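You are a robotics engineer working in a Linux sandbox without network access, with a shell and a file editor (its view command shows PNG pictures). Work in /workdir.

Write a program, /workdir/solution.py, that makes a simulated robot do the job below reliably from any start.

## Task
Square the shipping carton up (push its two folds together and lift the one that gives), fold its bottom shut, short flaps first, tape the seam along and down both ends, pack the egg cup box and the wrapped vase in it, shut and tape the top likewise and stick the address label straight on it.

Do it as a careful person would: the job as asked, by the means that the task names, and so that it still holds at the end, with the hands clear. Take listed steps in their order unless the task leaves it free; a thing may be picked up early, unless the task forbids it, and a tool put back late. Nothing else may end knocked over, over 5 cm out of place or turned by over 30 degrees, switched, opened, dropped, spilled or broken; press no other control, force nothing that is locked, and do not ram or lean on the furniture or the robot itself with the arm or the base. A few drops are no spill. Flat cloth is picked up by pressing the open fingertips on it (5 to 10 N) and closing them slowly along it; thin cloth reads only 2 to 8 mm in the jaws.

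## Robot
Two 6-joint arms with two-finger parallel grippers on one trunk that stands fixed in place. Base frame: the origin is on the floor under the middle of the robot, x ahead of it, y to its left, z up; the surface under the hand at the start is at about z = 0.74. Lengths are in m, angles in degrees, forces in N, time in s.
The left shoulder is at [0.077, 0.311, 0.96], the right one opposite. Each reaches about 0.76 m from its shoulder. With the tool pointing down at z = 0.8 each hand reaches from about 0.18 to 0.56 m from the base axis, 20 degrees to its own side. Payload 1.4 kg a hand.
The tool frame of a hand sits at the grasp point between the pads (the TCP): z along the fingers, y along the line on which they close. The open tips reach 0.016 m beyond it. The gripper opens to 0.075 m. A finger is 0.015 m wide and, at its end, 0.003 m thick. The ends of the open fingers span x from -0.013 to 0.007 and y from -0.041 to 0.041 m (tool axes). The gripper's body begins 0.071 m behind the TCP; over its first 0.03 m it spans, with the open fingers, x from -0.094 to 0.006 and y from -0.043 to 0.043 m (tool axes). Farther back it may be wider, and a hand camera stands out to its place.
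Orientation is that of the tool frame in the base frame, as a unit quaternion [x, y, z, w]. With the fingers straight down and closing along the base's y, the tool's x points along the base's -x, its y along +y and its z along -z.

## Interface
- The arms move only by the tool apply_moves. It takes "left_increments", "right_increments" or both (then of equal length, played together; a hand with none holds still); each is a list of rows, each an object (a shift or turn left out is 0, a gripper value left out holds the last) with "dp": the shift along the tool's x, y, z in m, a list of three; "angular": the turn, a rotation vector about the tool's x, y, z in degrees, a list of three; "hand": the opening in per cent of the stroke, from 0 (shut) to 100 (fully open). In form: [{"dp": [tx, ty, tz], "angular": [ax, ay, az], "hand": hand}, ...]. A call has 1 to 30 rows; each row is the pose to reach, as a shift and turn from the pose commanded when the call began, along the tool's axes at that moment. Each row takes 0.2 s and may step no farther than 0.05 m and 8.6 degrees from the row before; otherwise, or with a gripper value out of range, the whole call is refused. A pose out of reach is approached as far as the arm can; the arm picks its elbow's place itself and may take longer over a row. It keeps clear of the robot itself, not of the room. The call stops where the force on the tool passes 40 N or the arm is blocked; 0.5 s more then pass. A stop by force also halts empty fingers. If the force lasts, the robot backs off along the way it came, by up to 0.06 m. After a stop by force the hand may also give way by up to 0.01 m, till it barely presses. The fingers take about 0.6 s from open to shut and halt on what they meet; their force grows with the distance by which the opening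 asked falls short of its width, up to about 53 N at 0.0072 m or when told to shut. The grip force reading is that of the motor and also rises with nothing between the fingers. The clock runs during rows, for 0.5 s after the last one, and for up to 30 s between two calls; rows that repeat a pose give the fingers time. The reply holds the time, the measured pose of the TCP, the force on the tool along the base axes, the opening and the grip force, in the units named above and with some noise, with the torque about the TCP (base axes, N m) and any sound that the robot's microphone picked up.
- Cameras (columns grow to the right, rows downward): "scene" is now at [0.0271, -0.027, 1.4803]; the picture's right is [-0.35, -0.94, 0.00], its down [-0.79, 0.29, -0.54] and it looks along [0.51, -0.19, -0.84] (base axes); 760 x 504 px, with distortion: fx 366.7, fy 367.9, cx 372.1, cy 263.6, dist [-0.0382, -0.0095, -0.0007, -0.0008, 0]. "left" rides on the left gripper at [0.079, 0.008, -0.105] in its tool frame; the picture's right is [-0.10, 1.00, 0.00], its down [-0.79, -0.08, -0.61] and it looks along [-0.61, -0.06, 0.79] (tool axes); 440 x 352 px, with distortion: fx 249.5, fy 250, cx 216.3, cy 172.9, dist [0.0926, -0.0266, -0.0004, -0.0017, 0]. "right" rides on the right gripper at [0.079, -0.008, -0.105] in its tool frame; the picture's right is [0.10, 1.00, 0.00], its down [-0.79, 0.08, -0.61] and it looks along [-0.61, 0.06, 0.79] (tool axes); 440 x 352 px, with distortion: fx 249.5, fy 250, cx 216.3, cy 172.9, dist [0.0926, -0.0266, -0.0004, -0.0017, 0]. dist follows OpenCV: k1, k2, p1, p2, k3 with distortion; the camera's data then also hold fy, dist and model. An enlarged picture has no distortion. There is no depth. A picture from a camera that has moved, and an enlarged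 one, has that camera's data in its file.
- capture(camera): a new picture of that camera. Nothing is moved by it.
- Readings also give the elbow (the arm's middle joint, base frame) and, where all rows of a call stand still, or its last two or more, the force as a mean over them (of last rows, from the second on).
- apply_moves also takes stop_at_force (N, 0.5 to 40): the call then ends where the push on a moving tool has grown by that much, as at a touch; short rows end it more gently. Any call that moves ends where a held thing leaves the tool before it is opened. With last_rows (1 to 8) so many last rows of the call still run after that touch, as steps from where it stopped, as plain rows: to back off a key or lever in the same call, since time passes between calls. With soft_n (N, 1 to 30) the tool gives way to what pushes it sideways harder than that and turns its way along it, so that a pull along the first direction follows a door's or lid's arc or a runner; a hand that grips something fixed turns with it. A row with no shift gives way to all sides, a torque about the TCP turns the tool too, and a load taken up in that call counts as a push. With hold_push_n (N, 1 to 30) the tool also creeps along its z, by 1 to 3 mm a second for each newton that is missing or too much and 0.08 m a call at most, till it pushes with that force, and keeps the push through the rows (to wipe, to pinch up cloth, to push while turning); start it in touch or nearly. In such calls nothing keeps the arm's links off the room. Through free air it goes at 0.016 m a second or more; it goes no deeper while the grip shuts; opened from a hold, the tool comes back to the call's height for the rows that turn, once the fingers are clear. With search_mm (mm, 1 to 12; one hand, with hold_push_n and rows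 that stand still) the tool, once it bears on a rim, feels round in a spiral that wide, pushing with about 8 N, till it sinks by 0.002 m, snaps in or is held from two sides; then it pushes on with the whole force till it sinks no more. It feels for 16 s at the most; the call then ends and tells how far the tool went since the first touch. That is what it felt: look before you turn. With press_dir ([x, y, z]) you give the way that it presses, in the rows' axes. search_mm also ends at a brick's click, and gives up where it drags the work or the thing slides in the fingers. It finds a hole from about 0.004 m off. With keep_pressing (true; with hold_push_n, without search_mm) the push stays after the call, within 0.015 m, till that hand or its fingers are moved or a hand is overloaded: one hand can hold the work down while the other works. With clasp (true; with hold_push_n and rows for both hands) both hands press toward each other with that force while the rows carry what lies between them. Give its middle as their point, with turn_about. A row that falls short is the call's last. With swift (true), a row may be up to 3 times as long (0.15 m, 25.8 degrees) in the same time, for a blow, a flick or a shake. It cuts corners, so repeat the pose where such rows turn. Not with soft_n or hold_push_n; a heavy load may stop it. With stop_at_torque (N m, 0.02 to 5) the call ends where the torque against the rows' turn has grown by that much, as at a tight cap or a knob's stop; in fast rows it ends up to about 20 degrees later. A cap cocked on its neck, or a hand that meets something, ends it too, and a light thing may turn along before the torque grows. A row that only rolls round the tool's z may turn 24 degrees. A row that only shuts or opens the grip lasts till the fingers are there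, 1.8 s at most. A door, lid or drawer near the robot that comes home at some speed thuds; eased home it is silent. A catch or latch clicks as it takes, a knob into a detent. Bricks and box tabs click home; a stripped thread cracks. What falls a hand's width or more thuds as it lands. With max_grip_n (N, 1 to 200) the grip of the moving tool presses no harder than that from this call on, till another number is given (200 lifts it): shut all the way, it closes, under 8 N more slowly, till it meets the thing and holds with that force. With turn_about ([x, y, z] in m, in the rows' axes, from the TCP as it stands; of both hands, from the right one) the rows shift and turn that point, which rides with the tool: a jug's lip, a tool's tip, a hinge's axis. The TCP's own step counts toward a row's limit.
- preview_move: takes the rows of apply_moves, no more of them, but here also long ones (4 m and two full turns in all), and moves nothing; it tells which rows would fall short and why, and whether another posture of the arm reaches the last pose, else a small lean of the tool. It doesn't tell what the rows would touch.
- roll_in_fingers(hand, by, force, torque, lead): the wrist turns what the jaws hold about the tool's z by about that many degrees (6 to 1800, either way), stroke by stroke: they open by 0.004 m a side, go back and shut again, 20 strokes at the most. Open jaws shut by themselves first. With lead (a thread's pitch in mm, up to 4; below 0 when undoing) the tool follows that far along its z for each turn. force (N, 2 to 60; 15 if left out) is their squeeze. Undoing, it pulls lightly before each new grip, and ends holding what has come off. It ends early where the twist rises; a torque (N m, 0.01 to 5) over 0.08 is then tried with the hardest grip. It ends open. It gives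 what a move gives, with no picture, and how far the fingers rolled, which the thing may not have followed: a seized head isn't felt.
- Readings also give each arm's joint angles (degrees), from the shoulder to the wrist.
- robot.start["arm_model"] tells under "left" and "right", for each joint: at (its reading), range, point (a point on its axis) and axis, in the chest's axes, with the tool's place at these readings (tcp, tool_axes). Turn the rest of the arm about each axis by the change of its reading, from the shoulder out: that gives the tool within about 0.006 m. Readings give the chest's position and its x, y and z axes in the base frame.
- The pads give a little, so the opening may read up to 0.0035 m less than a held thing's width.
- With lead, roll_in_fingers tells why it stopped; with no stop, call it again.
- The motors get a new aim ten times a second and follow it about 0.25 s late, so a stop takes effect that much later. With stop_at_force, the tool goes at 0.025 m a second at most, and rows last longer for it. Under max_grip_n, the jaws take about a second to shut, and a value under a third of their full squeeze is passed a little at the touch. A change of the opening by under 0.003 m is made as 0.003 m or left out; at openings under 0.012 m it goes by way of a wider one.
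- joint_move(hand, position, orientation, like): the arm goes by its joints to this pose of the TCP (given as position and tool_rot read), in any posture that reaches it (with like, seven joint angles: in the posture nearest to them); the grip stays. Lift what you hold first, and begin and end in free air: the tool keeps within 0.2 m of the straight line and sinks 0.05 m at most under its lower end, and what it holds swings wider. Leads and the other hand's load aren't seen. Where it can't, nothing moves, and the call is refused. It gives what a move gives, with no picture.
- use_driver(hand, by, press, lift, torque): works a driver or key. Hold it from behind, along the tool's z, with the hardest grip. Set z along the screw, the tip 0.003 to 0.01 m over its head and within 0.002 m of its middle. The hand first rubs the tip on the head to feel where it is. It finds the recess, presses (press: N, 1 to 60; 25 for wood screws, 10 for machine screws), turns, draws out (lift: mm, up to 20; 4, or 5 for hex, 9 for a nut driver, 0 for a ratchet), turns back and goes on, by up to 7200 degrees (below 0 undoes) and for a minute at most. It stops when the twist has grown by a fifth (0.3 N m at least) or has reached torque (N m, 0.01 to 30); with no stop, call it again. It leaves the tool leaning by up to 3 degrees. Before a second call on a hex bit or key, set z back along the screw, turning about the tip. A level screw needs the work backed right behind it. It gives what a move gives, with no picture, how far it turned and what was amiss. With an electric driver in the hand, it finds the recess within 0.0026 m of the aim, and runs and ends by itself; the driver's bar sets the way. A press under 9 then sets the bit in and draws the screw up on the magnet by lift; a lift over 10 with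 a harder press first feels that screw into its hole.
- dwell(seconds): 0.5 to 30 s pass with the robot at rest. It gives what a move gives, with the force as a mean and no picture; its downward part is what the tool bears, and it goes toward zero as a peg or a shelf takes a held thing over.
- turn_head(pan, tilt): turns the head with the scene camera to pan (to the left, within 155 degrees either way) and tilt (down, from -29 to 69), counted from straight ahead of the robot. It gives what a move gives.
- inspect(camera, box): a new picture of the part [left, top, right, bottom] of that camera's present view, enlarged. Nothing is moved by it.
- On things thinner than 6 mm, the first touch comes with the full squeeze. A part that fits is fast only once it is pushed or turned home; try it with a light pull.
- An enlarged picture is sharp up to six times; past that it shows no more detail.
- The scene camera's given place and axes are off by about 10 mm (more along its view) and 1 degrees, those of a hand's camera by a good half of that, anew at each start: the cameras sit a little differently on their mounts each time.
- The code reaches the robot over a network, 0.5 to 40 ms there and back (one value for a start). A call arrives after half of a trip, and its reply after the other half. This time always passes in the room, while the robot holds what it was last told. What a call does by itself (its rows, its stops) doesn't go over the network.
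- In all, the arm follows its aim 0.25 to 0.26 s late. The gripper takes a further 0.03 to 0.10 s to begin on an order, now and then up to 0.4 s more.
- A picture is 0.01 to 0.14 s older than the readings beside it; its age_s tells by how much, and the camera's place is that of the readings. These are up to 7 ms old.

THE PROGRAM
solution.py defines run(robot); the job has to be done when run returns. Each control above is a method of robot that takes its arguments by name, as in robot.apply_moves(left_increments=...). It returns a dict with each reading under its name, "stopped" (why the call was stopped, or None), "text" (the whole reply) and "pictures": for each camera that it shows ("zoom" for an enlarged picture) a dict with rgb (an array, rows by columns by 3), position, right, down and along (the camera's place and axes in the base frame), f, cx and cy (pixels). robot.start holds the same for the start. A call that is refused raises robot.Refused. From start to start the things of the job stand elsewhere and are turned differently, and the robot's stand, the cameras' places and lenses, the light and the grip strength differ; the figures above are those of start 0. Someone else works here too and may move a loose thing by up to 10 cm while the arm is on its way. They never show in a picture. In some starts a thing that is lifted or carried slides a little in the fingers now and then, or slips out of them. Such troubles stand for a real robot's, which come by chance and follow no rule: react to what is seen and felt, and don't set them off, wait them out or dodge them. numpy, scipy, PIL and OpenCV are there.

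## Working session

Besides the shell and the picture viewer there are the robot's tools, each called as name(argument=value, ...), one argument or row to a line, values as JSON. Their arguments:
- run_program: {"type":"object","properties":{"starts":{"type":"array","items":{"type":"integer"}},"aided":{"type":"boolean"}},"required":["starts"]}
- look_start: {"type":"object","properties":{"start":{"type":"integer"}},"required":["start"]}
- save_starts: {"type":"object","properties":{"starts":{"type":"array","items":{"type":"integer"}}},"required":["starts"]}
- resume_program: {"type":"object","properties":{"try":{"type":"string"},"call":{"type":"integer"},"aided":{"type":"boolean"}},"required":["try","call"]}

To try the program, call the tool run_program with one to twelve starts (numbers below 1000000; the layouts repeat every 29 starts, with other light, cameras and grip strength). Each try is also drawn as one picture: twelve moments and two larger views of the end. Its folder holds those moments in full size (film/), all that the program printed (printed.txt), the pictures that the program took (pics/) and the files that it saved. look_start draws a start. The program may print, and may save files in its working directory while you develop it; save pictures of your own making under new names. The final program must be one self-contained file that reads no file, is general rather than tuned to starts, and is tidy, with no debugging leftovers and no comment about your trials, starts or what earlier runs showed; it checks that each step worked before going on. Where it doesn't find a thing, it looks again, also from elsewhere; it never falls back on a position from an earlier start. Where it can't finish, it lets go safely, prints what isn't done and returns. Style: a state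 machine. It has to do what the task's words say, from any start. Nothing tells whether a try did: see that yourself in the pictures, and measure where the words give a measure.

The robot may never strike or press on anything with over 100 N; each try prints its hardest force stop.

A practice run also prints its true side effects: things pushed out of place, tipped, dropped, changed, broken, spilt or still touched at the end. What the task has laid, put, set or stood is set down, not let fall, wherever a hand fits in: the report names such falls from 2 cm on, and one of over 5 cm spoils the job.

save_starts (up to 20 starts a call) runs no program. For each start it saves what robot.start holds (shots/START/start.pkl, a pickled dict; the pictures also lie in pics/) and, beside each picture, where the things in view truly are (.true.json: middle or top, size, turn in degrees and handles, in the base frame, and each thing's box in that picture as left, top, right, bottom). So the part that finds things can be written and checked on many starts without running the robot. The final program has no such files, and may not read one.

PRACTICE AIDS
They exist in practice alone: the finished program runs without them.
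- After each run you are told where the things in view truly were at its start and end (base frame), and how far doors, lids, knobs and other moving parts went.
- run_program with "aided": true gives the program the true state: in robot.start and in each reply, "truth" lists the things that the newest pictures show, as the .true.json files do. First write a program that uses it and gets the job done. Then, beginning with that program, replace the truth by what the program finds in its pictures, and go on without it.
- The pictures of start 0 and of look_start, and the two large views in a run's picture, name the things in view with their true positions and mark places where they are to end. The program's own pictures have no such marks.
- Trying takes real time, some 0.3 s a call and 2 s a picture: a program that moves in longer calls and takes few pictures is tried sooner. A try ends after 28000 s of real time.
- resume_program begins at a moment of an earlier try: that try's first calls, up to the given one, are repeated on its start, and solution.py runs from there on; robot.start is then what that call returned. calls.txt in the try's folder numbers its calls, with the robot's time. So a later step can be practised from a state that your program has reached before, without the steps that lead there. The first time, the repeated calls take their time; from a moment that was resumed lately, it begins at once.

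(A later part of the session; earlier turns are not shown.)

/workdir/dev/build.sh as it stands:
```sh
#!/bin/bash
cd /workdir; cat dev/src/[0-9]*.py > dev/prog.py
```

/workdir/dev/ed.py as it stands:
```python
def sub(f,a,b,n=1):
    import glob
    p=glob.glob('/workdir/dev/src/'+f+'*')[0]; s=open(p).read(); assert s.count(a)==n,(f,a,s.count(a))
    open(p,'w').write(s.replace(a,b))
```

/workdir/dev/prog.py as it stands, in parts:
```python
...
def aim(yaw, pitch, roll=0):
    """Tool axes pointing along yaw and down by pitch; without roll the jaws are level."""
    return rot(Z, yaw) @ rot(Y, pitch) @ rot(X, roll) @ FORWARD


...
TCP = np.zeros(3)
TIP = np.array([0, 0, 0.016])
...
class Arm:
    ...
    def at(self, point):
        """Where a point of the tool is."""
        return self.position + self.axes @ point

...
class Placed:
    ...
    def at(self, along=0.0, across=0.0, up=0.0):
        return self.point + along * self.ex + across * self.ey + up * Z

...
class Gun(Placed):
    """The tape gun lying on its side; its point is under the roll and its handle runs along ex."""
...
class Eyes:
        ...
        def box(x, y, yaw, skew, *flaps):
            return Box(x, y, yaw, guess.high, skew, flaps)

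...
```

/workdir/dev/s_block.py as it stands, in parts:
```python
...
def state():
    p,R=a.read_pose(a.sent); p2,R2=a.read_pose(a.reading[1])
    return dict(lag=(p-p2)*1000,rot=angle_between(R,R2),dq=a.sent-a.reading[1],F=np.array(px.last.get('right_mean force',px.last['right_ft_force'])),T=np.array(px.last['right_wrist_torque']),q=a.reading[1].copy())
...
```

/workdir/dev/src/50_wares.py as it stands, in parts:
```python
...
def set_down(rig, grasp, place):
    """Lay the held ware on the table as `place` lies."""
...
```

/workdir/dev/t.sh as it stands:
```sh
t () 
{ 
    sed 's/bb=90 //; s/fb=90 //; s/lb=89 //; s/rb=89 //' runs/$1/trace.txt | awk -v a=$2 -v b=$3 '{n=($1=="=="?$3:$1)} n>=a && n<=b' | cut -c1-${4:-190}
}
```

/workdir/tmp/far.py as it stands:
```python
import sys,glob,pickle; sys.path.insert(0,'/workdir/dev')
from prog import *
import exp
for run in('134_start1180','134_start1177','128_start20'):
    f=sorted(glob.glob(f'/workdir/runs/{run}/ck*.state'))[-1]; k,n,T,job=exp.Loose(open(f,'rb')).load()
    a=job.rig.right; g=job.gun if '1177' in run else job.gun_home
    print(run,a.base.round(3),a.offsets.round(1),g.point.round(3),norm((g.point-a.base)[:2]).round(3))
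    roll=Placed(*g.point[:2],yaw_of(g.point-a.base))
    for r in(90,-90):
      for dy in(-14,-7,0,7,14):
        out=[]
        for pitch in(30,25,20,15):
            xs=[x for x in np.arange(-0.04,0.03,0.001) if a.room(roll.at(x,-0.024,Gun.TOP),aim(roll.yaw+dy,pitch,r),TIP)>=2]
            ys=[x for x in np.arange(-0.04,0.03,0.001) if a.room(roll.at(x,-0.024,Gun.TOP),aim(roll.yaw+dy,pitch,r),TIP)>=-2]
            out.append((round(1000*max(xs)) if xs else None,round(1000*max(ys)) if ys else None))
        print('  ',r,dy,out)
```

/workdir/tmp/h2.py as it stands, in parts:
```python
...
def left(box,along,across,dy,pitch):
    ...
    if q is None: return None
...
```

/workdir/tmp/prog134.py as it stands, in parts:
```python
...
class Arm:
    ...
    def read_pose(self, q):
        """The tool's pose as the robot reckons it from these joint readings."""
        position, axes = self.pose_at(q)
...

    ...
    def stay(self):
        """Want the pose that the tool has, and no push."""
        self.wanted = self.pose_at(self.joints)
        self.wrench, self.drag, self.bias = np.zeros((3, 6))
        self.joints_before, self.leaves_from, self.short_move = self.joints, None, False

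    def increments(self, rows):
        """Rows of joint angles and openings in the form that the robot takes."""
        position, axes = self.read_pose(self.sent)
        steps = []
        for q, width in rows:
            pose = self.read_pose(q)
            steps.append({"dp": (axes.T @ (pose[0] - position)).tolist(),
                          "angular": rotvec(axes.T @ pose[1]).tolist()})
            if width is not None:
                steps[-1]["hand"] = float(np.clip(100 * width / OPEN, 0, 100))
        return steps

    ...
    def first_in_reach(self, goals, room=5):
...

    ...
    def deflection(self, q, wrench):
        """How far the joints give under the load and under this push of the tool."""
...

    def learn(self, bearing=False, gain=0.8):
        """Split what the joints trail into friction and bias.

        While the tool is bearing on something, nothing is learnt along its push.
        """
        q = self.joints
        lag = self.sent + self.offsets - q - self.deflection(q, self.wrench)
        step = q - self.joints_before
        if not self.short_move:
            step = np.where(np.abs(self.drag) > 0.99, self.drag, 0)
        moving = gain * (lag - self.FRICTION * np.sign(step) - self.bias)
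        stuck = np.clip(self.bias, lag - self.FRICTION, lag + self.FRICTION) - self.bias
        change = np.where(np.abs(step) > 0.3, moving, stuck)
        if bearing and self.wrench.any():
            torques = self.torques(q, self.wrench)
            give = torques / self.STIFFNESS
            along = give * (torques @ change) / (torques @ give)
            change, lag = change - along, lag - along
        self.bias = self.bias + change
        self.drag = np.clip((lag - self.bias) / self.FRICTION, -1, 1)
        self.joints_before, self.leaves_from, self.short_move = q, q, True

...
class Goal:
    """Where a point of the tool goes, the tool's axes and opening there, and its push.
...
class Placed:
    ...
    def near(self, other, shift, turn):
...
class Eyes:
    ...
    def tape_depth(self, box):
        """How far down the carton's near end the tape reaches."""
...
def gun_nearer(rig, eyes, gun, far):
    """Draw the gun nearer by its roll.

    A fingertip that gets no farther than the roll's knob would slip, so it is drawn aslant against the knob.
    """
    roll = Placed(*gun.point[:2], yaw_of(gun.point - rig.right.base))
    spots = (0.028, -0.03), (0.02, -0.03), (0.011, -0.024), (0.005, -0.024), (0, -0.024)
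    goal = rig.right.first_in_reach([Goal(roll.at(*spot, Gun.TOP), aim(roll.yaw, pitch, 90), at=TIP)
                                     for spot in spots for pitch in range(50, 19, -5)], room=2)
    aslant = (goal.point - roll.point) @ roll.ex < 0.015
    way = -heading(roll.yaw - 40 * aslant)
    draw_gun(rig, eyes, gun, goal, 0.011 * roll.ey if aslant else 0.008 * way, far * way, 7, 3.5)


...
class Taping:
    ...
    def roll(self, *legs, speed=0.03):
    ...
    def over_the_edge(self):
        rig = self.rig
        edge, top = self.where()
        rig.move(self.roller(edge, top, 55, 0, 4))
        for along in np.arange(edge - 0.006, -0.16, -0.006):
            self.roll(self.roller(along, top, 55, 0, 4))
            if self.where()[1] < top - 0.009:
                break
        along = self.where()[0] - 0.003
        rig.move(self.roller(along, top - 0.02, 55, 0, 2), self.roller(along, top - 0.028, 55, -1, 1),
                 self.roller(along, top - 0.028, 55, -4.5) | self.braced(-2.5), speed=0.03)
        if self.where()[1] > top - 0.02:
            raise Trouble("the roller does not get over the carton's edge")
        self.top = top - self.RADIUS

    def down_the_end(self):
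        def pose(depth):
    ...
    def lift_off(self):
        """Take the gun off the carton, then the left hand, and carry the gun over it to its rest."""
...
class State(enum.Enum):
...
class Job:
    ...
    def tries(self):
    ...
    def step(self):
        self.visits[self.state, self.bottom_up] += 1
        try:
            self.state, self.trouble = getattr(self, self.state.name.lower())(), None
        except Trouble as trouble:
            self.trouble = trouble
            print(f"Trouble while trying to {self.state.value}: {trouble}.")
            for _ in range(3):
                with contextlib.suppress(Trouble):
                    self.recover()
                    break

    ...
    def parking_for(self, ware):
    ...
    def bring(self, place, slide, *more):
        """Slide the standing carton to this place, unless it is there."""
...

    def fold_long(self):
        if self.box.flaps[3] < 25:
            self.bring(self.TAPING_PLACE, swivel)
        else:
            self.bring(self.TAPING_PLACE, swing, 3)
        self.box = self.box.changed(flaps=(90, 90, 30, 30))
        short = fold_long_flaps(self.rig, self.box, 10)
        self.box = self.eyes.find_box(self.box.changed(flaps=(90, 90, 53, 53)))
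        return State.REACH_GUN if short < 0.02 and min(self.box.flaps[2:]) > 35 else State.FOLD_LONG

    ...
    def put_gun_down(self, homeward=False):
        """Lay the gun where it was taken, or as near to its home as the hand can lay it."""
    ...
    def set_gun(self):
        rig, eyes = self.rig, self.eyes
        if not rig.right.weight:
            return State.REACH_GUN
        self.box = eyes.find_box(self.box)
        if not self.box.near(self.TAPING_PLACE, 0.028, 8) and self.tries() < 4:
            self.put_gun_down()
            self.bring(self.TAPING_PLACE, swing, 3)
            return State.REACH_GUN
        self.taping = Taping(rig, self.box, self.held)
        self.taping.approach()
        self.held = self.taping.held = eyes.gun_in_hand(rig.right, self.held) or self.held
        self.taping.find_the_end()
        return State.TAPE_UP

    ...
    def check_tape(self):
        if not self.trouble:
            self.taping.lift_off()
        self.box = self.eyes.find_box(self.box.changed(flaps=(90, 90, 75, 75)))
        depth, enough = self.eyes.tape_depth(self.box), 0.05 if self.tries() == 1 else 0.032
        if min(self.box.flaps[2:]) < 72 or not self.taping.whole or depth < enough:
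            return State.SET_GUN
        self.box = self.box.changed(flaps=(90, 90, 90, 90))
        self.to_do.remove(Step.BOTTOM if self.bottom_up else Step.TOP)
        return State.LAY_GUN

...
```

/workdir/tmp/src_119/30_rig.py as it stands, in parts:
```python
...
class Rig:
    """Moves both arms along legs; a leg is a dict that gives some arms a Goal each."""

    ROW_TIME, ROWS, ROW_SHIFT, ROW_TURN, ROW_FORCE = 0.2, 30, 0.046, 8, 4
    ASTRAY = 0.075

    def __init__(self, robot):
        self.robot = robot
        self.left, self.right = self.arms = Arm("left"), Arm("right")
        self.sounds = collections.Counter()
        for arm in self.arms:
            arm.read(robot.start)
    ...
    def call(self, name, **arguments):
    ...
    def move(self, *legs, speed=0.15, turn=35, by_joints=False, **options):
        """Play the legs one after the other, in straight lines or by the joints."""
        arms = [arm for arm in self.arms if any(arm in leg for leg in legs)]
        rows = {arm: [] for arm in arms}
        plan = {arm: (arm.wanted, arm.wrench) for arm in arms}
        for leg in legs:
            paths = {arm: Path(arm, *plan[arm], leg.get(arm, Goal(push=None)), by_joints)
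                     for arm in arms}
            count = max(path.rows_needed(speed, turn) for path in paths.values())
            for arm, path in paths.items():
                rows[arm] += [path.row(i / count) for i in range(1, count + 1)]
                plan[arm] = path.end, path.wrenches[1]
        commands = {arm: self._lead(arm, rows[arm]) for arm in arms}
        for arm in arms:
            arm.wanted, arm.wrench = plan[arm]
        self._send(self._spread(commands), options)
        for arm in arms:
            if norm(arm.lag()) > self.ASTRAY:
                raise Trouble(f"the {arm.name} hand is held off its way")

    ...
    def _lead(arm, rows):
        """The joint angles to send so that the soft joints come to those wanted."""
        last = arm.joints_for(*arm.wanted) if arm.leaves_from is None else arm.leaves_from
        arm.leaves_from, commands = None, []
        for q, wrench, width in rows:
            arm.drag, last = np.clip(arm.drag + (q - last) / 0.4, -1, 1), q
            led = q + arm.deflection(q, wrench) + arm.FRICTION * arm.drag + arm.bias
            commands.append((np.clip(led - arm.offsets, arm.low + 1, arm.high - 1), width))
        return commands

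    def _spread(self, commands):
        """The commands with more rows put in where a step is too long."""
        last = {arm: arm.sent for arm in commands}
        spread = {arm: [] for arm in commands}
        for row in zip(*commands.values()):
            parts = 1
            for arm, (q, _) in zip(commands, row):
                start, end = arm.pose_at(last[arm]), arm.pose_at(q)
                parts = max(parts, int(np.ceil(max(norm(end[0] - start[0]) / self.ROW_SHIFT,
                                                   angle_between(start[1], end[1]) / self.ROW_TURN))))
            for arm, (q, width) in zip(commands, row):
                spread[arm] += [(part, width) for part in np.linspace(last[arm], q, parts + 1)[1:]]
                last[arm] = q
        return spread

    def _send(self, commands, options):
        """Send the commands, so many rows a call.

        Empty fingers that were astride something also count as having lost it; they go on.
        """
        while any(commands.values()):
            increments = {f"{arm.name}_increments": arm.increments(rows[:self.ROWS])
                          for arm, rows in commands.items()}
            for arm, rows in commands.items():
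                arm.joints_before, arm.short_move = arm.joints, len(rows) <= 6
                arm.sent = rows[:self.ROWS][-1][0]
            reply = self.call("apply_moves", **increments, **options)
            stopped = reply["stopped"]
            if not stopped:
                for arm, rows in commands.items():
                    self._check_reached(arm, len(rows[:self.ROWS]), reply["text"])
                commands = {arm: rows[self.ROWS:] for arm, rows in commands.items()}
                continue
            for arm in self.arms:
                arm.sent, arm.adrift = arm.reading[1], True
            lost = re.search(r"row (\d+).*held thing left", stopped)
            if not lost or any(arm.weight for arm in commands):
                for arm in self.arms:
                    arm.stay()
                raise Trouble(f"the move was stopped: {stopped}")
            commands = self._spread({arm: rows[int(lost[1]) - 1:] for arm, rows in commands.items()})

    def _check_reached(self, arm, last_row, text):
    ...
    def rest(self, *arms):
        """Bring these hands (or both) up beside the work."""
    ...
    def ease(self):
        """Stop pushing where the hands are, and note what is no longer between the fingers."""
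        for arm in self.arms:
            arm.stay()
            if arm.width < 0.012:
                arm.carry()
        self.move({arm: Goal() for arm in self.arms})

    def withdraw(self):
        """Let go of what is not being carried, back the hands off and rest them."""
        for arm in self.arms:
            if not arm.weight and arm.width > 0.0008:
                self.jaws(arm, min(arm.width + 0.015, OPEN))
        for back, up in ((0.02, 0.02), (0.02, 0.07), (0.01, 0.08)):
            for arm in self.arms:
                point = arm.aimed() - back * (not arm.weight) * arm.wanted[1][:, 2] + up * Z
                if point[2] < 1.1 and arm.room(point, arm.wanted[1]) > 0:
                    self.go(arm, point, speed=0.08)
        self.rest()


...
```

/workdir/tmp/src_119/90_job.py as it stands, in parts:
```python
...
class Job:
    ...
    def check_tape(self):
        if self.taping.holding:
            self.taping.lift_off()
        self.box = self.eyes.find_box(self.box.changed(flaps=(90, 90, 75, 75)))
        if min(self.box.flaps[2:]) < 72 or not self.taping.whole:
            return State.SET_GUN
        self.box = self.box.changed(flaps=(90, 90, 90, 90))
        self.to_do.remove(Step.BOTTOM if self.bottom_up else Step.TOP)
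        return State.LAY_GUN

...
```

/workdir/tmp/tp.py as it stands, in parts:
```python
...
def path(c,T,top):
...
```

```bash
cd /workdir; sed -i 's/norm((g.point-a.base)\[:2\]).round(3)/round(norm((g.point-a.base)[:2]),3)/' tmp/far.py; python3 tmp/far.py; . dev/t.sh; t 128_start20 278 312 150
```

```text
134_start1180 [ 0.049 -0.304  0.963] [ 0.2  0.2  0.1 -3.1  1.  -2.6] [ 0.81  -0.371  0.74 ] 0.764
   90 -14 [(-7, -5), (2, 4), (7, 9), (10, 12)]
   90 -7 [(-10, -8), (-1, 1), (5, 7), (7, 9)]
   90 0 [(-16, -14), (-7, -5), (-2, 0), (1, 3)]
   90 7 [(-25, -23), (-17, -15), (-11, -9), (-8, -6)]
   90 14 [(-38, -36), (-29, -27), (-24, -22), (-21, -19)]
   -90 -14 [(-31, -29), (-22, -20), (-17, -15), (-14, -12)]
   -90 -7 [(-20, -18), (-11, -10), (-6, -4), (-3, -1)]
   -90 0 [(-12, -10), (-4, -2), (2, 4), (5, 7)]
   -90 7 [(-8, -6), (1, 3), (6, 8), (9, 11)]
   -90 14 [(-7, -5), (2, 4), (7, 9), (10, 12)]
134_start1177 [ 0.067 -0.304  0.963] [-0.   0.3  0.2  1.1  1.5 -0.2] [ 0.829 -0.339  0.74 ] 0.763
   90 -14 [(-6, -4), (2, 4), (8, 10), (11, 13)]
   90 -7 [(-9, -7), (-1, 1), (5, 7), (8, 10)]
   90 0 [(-15, -13), (-7, -5), (-1, 1), (2, 4)]
   90 7 [(-25, -23), (-16, -14), (-11, -9), (-8, -6)]
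   90 14 [(-37, -35), (-29, -27), (-23, -21), (-20, -18)]
   -90 -14 [(-30, -28), (-22, -20), (-16, -14), (-13, -11)]
   -90 -7 [(-19, -17), (-11, -9), (-5, -3), (-2, 0)]
   -90 0 [(-11, -9), (-3, -1), (3, 5), (5, 7)]
   -90 7 [(-7, -5), (1, 3), (7, 9), (10, 12)]
   -90 14 [(-6, -4), (2, 4), (8, 10), (11, 13)]
128_start20 [ 0.05  -0.304  0.965] [ 0.1  0.3  0.4 -3.3  1.1 -2.8] [ 0.808 -0.368  0.74 ] 0.76
   90 -14 [(-3, -1), (5, 7), (11, 13), (13, 16)]
   90 -7 [(-6, -4), (2, 4), (8, 10), (11, 13)]
   90 0 [(-12, -10), (-4, -2), (2, 4), (5, 7)]
   90 7 [(-21, -19), (-13, -11), (-8, -6), (-5, -3)]
   90 14 [(-34, -32), (-26, -24), (-20, -18), (-18, -16)]
   -90 -14 [(-27, -25), (-19, -17), (-13, -11), (-11, -9)]
   -90 -7 [(-16, -14), (-8, -6), (-2, 0), (0, 2)]
   -90 0 [(-8, -6), (0, 2), (6, 8), (8, 10)]
   -90 7 [(-4, -2), (4, 6), (10, 12), (13, 15)]
   -90 14 [(-3, -1), (5, 7), (11, 13), (13, 15)]
== TAKE_GUN 278
279 look_at_gun:2340 | r [0.209,-0.559,0.995] d[-1,1,-5] r1 F[-2,1,-1] w0.0
281 measure_gun ([0.807, -0.368], -87) err [-0.0, 6.0] 0.7
281 find_gun ([0.807, -0.368], -87) err [-0.0, 6.0] 0.7
282 look_at_gun:2345 | r [0.329,-0.36,1.003] d[-1,0,3] r1 F[1,0,1] w0.0
283 drag_gun:1775 | r [0.759,-0.389,0.86] d[-7,-1,-14] r3 F[-3,1,0] w0.0
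284 measure_gun ([0.811, -0.366], -87) err [4.0, 8.0] 1.1
285 drag_gun:1777 | r [0.791,-0.392,0.819] d[-2,-1,0] r1 F[-4,1,1] w0.0
286 drag_gun:1779 | r [0.804,-0.395,0.795] d[-1,-3,1] r1 F[-4,0,4] w0.0
287 drag_gun:1781 | r [0.76,-0.339,0.794] d[0,-4,0] r1 F[3,0,2] w0.0
288 drag_gun:1783 | r [0.725,-0.336,0.871] d[1,0,-3] r1 F[3,0,-2] w0.0
289 drag_gun:1784 | r [0.335,-0.359,1.006] d[5,1,6] r2 F[1,0,1] w0.0
== TAKE_GUN 291
292 look_at_gun:2340 | r [0.209,-0.558,0.996] d[-1,2,-4] r1 F[-1,0,-2] w0.0
294 measure_gun ([0.79, -0.337], -94) err [0.0, 6.0] 0.1
294 find_gun ([0.79, -0.337], -94) err [0.0, 6.0] 0.1
295 look_at_gun:2345 | r [0.329,-0.36,1.001] d[-1,0,1] r1 F[0,1,1] w0.0
296 drag_gun:1775 | r [0.762,-0.367,0.86] d[-6,0,-14] r3 F[-3,1,0] w0.0
297 measure_gun ([0.793, -0.333], -94) err [4.0, 9.0] 0.1
298 drag_gun:1777 | r [0.795,-0.372,0.82] d[-1,-4,1] r1 F[-4,0,0] w0.0
299 drag_gun:1778 | r [0.783,-0.368,0.83] d[2,0,5] r0 F[-5,0,2] w0.0
300 drag_gun:1778 | r [0.78,-0.367,0.825] d[0,1,1] r0 F[0,0,1] w0.0
301 drag_gun:1779 | r [0.809,-0.368,0.794] d[0,1,0] r0 F[-2,-1,6] w0.0
302 drag_gun:1781 | r [0.737,-0.361,0.796] d[2,4,2] r2 F[4,0,3] w0.0
303 drag_gun:1783 | r [0.699,-0.359,0.864] d[-1,5,-10] r1 F[2,0,-2] w0.0
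304 drag_gun:1784 | r [0.332,-0.359,1.007] d[2,1,7] r2 F[0,1,1] w0.0
== TAKE_GUN 306
307 look_at_gun:2340 | r [0.209,-0.559,0.996] d[-1,1,-4] r1 F[-1,2,-1] w0.0
309 measure_gun ([0.741, -0.328], -106) err [1.0, 4.0] 0.2
309 find_gun ([0.741, -0.328], -106) err [1.0, 4.0] 0.2
310 look_at_gun:2345 | r [0.329,-0.361,1.001] d[-1,-1,1] r1 F[0,1,0] w0.0
311 drag_gun:1775 | r [0.721,-0.337,0.865] d[-8,1,-9] r2 F[-3,0,0] w0.0
312 measure_gun ([0.743, -0.325], -106) err [3.0, 7.0] 0.4
```

```bash
cd /workdir
python3 - <<'EOF'
import sys; sys.path.insert(0,'dev')
from ed import sub
sub('20','''        self.wrench, self.drag, self.bias = np.zeros((3, 6))
''','''        self.wrench, self.drag, self.bias, self.slack = np.zeros((4, 6))
''')
sub('20','''        for q, width in rows:
            pose = self.read_pose(q)''','''        for q, width, _ in rows:
            pose = self.read_pose(q)''')
sub('20','''    def learn(self, bearing=False, gain=0.8):''','''    def spare_lead(self, q, wrench):
        """How far the lead can be taken back while friction holds a heavy load where it is."""
        if self.weight < 3 or wrench.any():
            return np.zeros(6)
        return 0.8 * self.FRICTION * (np.sign(self.deflection(q, wrench)) + self.drag)

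    def learn(self, bearing=False, gain=0.8):''')
sub('20','''lag = self.sent + self.offsets - q - self.deflection(q, self.wrench)''','''lag = self.sent + self.slack + self.offsets - q - self.deflection(q, self.wrench)''')
sub('30','''0.2, 30, 0.046, 8, 4''','''0.2, 28, 0.046, 8, 4''')
sub('30','''        self._send(self._spread(commands), options)''','''        self._send(commands, options)''')
sub('30','''            commands.append((np.clip(led - arm.offsets, arm.low + 1, arm.high - 1), width))''',
'''            commands.append((np.clip(led - arm.offsets, arm.low + 1, arm.high - 1), width,
                             arm.spare_lead(q, wrench)))''')
sub('30','''            for arm, (q, _) in zip(commands, row):''','''            for arm, (q, *_) in zip(commands, row):''')
sub('30','''            for arm, (q, width) in zip(commands, row):
                spread[arm] += [(part, width) for part in np.linspace(last[arm], q, parts + 1)[1:]]''',
'''            for arm, (q, *more) in zip(commands, row):
                spread[arm] += [(part, *more) for part in np.linspace(last[arm], q, parts + 1)[1:]]''')
sub('30','''    def _send(self, commands, options):
        """Send the commands, so many rows a call.

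        Empty fingers that were astride something also count as having lost it; they go on.
        """
        while any(commands.values()):
            increments = {f"{arm.name}_increments": arm.increments(rows[:self.ROWS])
                          for arm, rows in commands.items()}
            for arm, rows in commands.items():
                arm.joints_before, arm.short_move = arm.joints, len(rows) <= 6
                arm.sent = rows[:self.ROWS][-1][0]
            reply = self.call("apply_moves", **increments, **options)
            stopped = reply["stopped"]
            if not stopped:
                for arm, rows in commands.items():
                    self._check_reached(arm, len(rows[:self.ROWS]), reply["text"])
''','''    def _play(self, batch, options):
        """Make one call.

        An arm that ends it far behind its lead counts as blocked, so spare lead is taken back.
        """
        slacken, increments = any(rows[-1][2].any() for rows in batch.values()), {}
        for arm, rows in batch.items():
            arm.joints_before, arm.short_move = arm.joints, len(rows) <= 6
            q, width, arm.slack = rows[-1]
            rows = rows + slacken * [rows[-1], (q - arm.slack, width, None)]
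            increments[f"{arm.name}_increments"], arm.sent = arm.increments(rows), rows[-1][0]
        reply = self.call("apply_moves", **increments, **options)
        for arm in () if reply["stopped"] else batch:
            self._check_reached(arm, len(rows), reply["text"])
        return reply["stopped"]

    def _send(self, commands, options):
        """Send the commands, so many rows a call.

        Empty fingers that were astride something also count as having lost it; they go on.
        """
        while any(commands.values()):
            commands = self._spread(commands)
            stopped = self._play({arm: rows[:self.ROWS] for arm, rows in commands.items()}, options)
            if not stopped:
''')
sub('30','''            commands = self._spread({arm: rows[int(lost[1]) - 1:] for arm, rows in commands.items()})''',
'''            commands = {arm: rows[int(lost[1]) - 1:] for arm, rows in commands.items()}''')
sub('30','''        self.move({arm: Goal() for arm in self.arms})
''','''        with contextlib.suppress(Trouble):
            self.move({arm: Goal() for arm in self.arms})
''')
sub('30','''if point[2] < 1.1 and arm.room''','''if point[2] < arm.rests.point[2] + 0.1 and arm.room''')
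sub('70','''    spots = (0.028, -0.03), (0.02, -0.03), (0.011, -0.024), (0.005, -0.024), (0, -0.024)
    goal = rig.right.first_in_reach([Goal(roll.at(*spot, Gun.TOP), aim(roll.yaw, pitch, 90), at=TIP)
                                     for spot in spots for pitch in range(50, 19, -5)], room=2)''',
'''    spots = (0.028, -0.03), (0.02, -0.03), (0.011, -0.024), (0.005, -0.024), (0, -0.024), (-0.004, -0.024)
    leans = [*((0, pitch) for pitch in range(50, 19, -5)), (-12, 22), (-12, 18)]
    goal = rig.right.first_in_reach([Goal(roll.at(*spot, Gun.TOP), aim(roll.yaw + turn, pitch, 90), at=TIP)
                                     for spot in spots for turn, pitch in leans], room=2)''')
sub('90','''    def fold_long(self):
        if self.box.flaps[3] < 25:''','''    def fold_long(self):
        self.put_gun_down()
        if self.box.flaps[3] < 25:''')
sub('90','''min(self.box.flaps[2:]) > 35 else''','''min(self.box.flaps[2:]) > 46 else''')
sub('90','''        if not self.box.near(self.TAPING_PLACE, 0.028, 8) and self.tries() < 4:
            self.put_gun_down()
            self.bring(self.TAPING_PLACE, swing, 3)
            return State.REACH_GUN
''','''        ready = self.box.near(self.TAPING_PLACE, 0.028, 8) and min(self.box.flaps[2:]) > 43
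        if not ready and self.tries() < 4:
            return State.FOLD_LONG
''')
sub('90','''        depth, enough = self.eyes.tape_depth(self.box), 0.05 if self.tries() == 1 else 0.032
        if min(self.box.flaps[2:]) < 72 or not self.taping.whole or depth < enough:
            return State.SET_GUN
''','''        if min(self.box.flaps[2:]) < 72 or not self.taping.whole:
            return State.FOLD_LONG
        if self.eyes.tape_depth(self.box) < (0.05 if self.tries() == 1 else 0.032):
            return State.SET_GUN
''')
sub('90','''        rig = self.rig
        print(f"Could not {self.state.value}.")
        with contextlib.suppress(Trouble):
            if self.state in self.TIED_BY_TAPE:
                self.taping.lift_off()
            self.put_gun_down(homeward=True)
        with contextlib.suppress(Trouble):
            if rig.left.weight:
                set_down(rig, self.grasp, self.parking_for(self.grasp.ware))
        with contextlib.suppress(Trouble):
            rig.ease()
            rig.withdraw()
''','''        rig = self.rig
        print(f"Could not {self.state.value}.")
        with contextlib.suppress(Trouble):
            if self.state in self.TIED_BY_TAPE:
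                self.taping.lift_off()
        for _ in range(4):
            with contextlib.suppress(Trouble):
                rig.ease()
                rig.withdraw()
                self.put_gun_down(homeward=True)
                if rig.left.weight:
                    set_down(rig, self.grasp, self.parking_for(self.grasp.ware))
                    rig.rest()
                return
''')
EOF
sed -n '/def _play/,/def _check_reached/p' dev/src/30_rig.py; cat dev/src/50_wares.py | sed -n '/^def set_down/,/^def /p'; grep -n "carry(" dev/src/*.py; cat dev/drytest.py | head -40
```

```text
    def _play(self, batch, options):
        """Make one call.

        An arm that ends it far behind its lead counts as blocked, so spare lead is taken back.
        """
        slacken, increments = any(rows[-1][2].any() for rows in batch.values()), {}
        for arm, rows in batch.items():
            arm.joints_before, arm.short_move = arm.joints, len(rows) <= 6
            q, width, arm.slack = rows[-1]
            rows = rows + slacken * [rows[-1], (q - arm.slack, width, None)]
            increments[f"{arm.name}_increments"], arm.sent = arm.increments(rows), rows[-1][0]
        reply = self.call("apply_moves", **increments, **options)
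        for arm in () if reply["stopped"] else batch:
            self._check_reached(arm, len(rows), reply["text"])
        return reply["stopped"]

    def _send(self, commands, options):
        """Send the commands, so many rows a call.

        Empty fingers that were astride something also count as having lost it; they go on.
        """
        while any(commands.values()):
            commands = self._spread(commands)
            stopped = self._play({arm: rows[:self.ROWS] for arm, rows in commands.items()}, options)
            if not stopped:
                commands = {arm: rows[self.ROWS:] for arm, rows in commands.items()}
                continue
            for arm in self.arms:
                arm.sent, arm.adrift = arm.reading[1], True
            lost = re.search(r"row (\d+).*held thing left", stopped)
            if not lost or any(arm.weight for arm in commands):
                for arm in self.arms:
                    arm.stay()
                raise Trouble(f"the move was stopped: {stopped}")
            commands = {arm: rows[int(lost[1]) - 1:] for arm, rows in commands.items()}

    def _check_reached(self, arm, last_row, text):
def set_down(rig, grasp, place):
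    """Lay the held ware on the table as `place` lies."""
    arm = rig.left

    def over(up, **more):
        return {arm: grasp.goal(place.centre, place.yaw, up, tilt=grasp.tilt / 2, **more)}

    rig.fly(over(0.09))
    check_held(arm, grasp.ware)
    rig.track(over(0.025), speed=0.1)
    arm.carry()
    rig.track(over(0, down=1), speed=0.04)
    rig.jaws(arm, OPEN)
    rig.move({arm: hover(over(0)[arm])}, speed=0.1)


def lay_in(rig, grasp, box, side):
dev/src/20_arm.py:30:        self.carry()
dev/src/20_arm.py:32:    def carry(self, weight=0.0, at=TCP, rests=None):
dev/src/30_rig.py:190:                arm.carry()
dev/src/50_wares.py:115:    arm.carry(1)
dev/src/50_wares.py:146:    arm.carry()
dev/src/50_wares.py:175:    arm.carry()
dev/src/55_square.py:164:    arm.carry(0.6)
dev/src/55_square.py:167:    arm.carry()
dev/src/70_tape.py:156:    arm.carry(3.7, np.array([0.085, -0.018, 0.005]), Goal([0.46, -0.27, 1.15], aim(42, 0)))
dev/src/70_tape.py:160:        arm.carry()
dev/src/70_tape.py:206:    arm.carry()
"run the skills against an ideal robot, print least joint room per source line"
import sys,traceback,collections; sys.path.insert(0,'/workdir/dev')
import prog
from prog import *
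class Fake(Rig):
    def __init__(s):
        s.left,s.right=s.arms=Arm('left'),Arm('right'); s.sounds='snap'; s.rooms=collections.OrderedDict()
        for a in s.arms: a.joints=a.solve(np.array([0.33,0.36*a.side,1.0]),aim(-10*a.side,55)); a.reading=(None,a.joints); a.sent=a.joints; a.stay(); a.position,a.axes=a.wanted; a.width=0.004; a.lo,a.hi=a.low,a.high
    def call(s,*a,**k): return {}
    def heard(s,x): return True
    def _send(s,commands,options):
        f=[f for f in traceback.extract_stack() if f.filename.endswith('prog.py') and f.lineno>Path.row.__code__.co_firstlineno+20]
        for a,rows in commands.items():
            for q,w in rows:
                m=np.r_[q-a.lo,a.hi-q,q[2]-26,max(69+a.side*q[0],35-q[1])]
                if f:
                    k=(f[-1].name,f[-1].lineno,a.name[0]); s.rooms[k]=min(s.rooms.get(k,(99,'')),(round(m.min()),'0- 1- 2- 3- 4- 5- 0+ 1+ 2+ 3+ 4+ 5+ E B'.split()[m.argmin()]))
            a.sent=rows[-1][0]; a.position,a.axes=a.wanted; a.joints=a.solve(*a.wanted)
    def report(s,below=8):
        print('  ',[(k,v) for k,v in s.rooms.items() if v[0]<below]); s.rooms.clear()
def least(f,*a,width=0.004):
    r=Fake(); r.left.width=r.right.width=width
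    for arm in r.arms: arm.low=arm.low-30; arm.high=arm.high+30
    try: f(r,*a)
    except Trouble as e: return (-99,'')
    k=min(r.rooms,key=r.rooms.get); return r.rooms[k]+(k[1],k[2])
def t(f,*a,width=0.004):
    r=Fake(); r.left.width=r.right.width=width
    try: f(r,*a)
    except Trouble as e: print('TROUBLE',e,[x.lineno for x in traceback.extract_tb(e.__traceback__)][1:3])
    print(f.__name__,end=''); r.report()
```

```bash
cd /workdir && sh dev/build.sh; python3 dev/unused.py; cat dev/cfg.json; wc -l dev/src/*.py; cat dev/exp.py
```

```text
def run
local shape part
local shape part
long lines []
{"snap":{},"visits":5,"script":"s_block.py"}
   103 dev/src/10_geometry.py
   208 dev/src/20_arm.py
   240 dev/src/30_rig.py
   181 dev/src/40_vision.py
   183 dev/src/45_things.py
   358 dev/src/48_eyes.py
   184 dev/src/50_wares.py
   178 dev/src/55_square.py
   130 dev/src/60_flaps.py
   366 dev/src/70_tape.py
    83 dev/src/80_label.py
   390 dev/src/90_job.py
  2604 total
"dev driver: checkpoints, trace, snapshots"
import sys, time, glob, traceback, json
import prog
from prog import *
from harness import *
CFG=json.load(open('/workdir/dev/cfg.json'))
def short(T):
    o=[]; g=lambda n:T.get('shipping carton '+n)
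    for n,t in sorted(T.items()):
        if 'now' in t and ('left wall' in n or 'flap' in n and abs(t['now'])>4): o.append(''.join(w[0] for w in n.split()[2:4])+'=%d'%t['now'])
    t=T.get('shipping carton')
    if t: o.append('front %s %d/%d'%(np.round(t['centre'],3).tolist(),t['yaw'],t['tilt']))
    return ' '.join(o)
def true_box(T):
    l,r=(np.array(T[f'shipping carton {s} wall']['centre']) for s in('left','right')); return (l+r)/2,yaw_of(r-l)
class Loose(pickle.Unpickler):
    def find_class(self,m,n):
        if n=='State': return lambda v:State(v) if v in [s.value for s in State] else State[CFG.get('was',{}).get(v,'FETCH')]
        return super().find_class(m,n)
def run(robot):
    px=Proxy(robot); job=None; tr=open('trace.txt','w',buffering=1); T=px.truth
    if robot.start.get('time_s',0)>0:
        key=(robot.start['time_s'],list(robot.start['left_position']))
        for f in sorted(glob.glob('/workdir/runs/*/ck*.state'),key=lambda f:(round(abs(float(f[:-6].split('_')[-1])-key[0]),1),-int(f[14:17])))[:6]:
            try: k,n,t,j=Loose(open(f,'rb')).load()
            except Exception: continue
            print(f[14:],key[0],np.subtract(k[1],key[1]))
            if np.allclose(k[1],key[1],atol=3e-3) and abs(k[0]-key[0])<3: job=j; px.n=n; T.update(t); job.rig.robot=px; break
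        assert job
    else: job=Job(px)
    rig,eyes=job.rig,job.eyes
    if isinstance(rig.sounds,str): rig.sounds=collections.Counter(); job.to_do=list(Step)
    fresh=Job(px)
    for o,f in ((job,fresh),(rig,fresh.rig),(eyes,fresh.eyes),*zip(rig.arms,fresh.rig.arms)):
        for k,v in vars(f).items(): vars(o).setdefault(k,v)
    if eyes.grey is None and hasattr(eyes,'greys'): eyes.grey=eyes.greys['scene']
    def snap(name,P=None,size=0.6):
        if P is None: P=np.array([0.43,0.04,0.85])
        if eyes.pan is None: return
        old=px.last; Eyes.look(eyes,P,size); cv2.imwrite(f's{px.n:03d}_{name}.png',px.last['pictures']['zoom']['rgb'][:,:,::-1])
    move=Rig.move
    def traced(self,*legs,**k):
        fr=[f for f in traceback.extract_stack()[:-1] if f.filename.endswith(('prog.py','<string>'))]; fr=[f for f in fr if f.filename=='<string>' or f.lineno>Path.row.__code__.co_firstlineno+20] or fr
        try: move(self,*legs,**k)
        finally:
            f=fr[-1]; s=f'{px.n} {f.name}:{f.lineno}'
            for a in rig.arms:
                gs=[leg[a] for leg in legs if a in leg]
                if gs:
                    at=gs[-1].at; s+=f" | {a.name[0]} {np.round(a.at(at),3).tolist()} d{np.round(-a.lag(at)*1000).astype(int).tolist()} r{angle_between(a.axes,a.wanted[1]):.0f} F{np.round(px.last.get(a.name+'_ft_force',0)).astype(int).tolist()} w{a.width*1000:.1f}"
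            s=s.replace(', ',',')+(' ~'+px.last['heard'] if px.last.get('heard') else '')
            if f.name in CFG['snap']:
                c=CFG['snap'][f.name]; a=[a for a in rig.arms if any(a in leg for leg in legs)][-1]
                snap(f'{f.name[:8]}{f.lineno}',a.position if c[0]=='hand' else np.array(c[0]),c[1]); s+=' :: '+short(T)+''.join(f" {n[:5]} {np.round(T[n]['centre'],3).tolist()} {T[n]['yaw']:.0f}/{T[n]['tilt']}" for n in c[2:] if n in T)
            print(s,file=tr)
    Rig.move=traced
    def watch(name,show):
        f=getattr(Eyes,name)
        def g(self,*a,**k):
            r=f(self,*a,**k)
            try: s=show(r) if r is not None else None
            except KeyError: s=''
            print(px.n,name,r is not None and hasattr(r,'point') and (np.round(r.point[:2],3).tolist(),round(r.yaw)),s,file=tr); return r
        setattr(Eyes,name,g)
    def err(n,p,yaw,per=360): t=T[n]; return f"err {((p-t['centre'])[:2]*1000).round().tolist()} {wrap(yaw-t['yaw'],per):.1f}"
    for n in('find_flat','find_tube'): watch(n,lambda r:f'angle {r.angle:.0f} '+err('shipping carton',r.at(0.1),r.yaw)+' '+short(T))
    for n in('find_item','item_under'): watch(n,lambda r:r.ware.name+' '+err(r.ware.name,r.point,r.yaw,180))
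    watch('find_label',lambda r:err('address label',r.point,r.yaw-90)); watch('find_gun',lambda r:err('red tape gun',r.at(0.035,0.009),r.yaw+180))
    watch('find_box',lambda r:f'skew {r.skew:.0f} flaps {np.round(r.flaps).tolist()} '+(f"err {((r.point-true_box(T)[0])[:2]*1000).round().tolist()} {wrap(r.yaw-true_box(T)[1],180):.1f} "+short(T) if T else ''))
    def true_held():
        t=T['red tape gun']; a=rig.right; h,c=(a.axes.T@(np.array(p)-a.position) for p in(t['handles'][0],t['centre'])); d=c-h
        sw=atan2(-d[2],d[0]); l=rot(Y,sw).T@h; return f"true out {l[0]+0.129:.3f} deep {h[2]+(l[0])*sin(sw):.3f} swing {sw:.0f}"
    watch('gun_in_hand',lambda r:str(np.round(r.values,3))+(true_held() if 'red tape gun' in T else ''))
    watch('label_in_hand',lambda r:str(np.round(r.values,4)))
    watch('stands_open',lambda r:str(r)); watch('tape_depth',lambda r:str(r))
    watch('measure_gun',lambda r:err('red tape gun',r.at(0.035,0.009),r.yaw+180))
    watch('measure_label',lambda r:err('address label',r.point,r.yaw-90))
    if CFG.get('script'):
        env=dict(globals(),**locals())
        try: exec(open('/workdir/dev/'+CFG['script']).read(),env)
        except Exception: print(''.join(traceback.format_exc().splitlines(True)[-7:]))
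        return
    t0=time.time(); line=''
    try:
      while job.state is not State.DONE and job.tries()<CFG.get('visits',Job.VISITS)+(2 if job.state.name in('CLEAR','SQUARE','TAKE_GUN','TIDY') else 7 if job.state.name in('REACH_GUN',) else 0):
        name=job.state.name+('' if job.bottom_up else '2')
        if name==CFG.get('stop') and line: break
        if line or not px.n:
          if px.n:
            rig.wait(0.5); rig.robot=None
            pickle.dump(((px.last['time_s'],list(px.last['left_position'])),px.n,T,job),open(f"ck{px.n:03d}_{name}_{px.last['time_s']:.1f}.state",'wb')); rig.robot=px
        print('==',name,px.n,file=tr); line+=f' {name}@{px.n}'
        job.step()
        if CFG.get('film'): snap(name,None,0.7)
    finally:
        print(line,'->',job.state.name,px.n,f'{time.time()-t0:.0f}s',short(T))
        if job.state is State.DONE:
            snap('end',job.box.at(up=0.08),0.35)
            try:
                c,y=true_box(T); l=T['address label']; print('label',((np.array(l['centre'])-c)@rot(Z,y)*1000).round(),round(wrap(l['yaw']+90-y,180)),[s.name for s in job.to_do])
            except KeyError as e: print('no truth',e)
        if CFG.get("away",0): px.turn_head(pan=150,tilt=-20); px.capture(camera='scene')
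```

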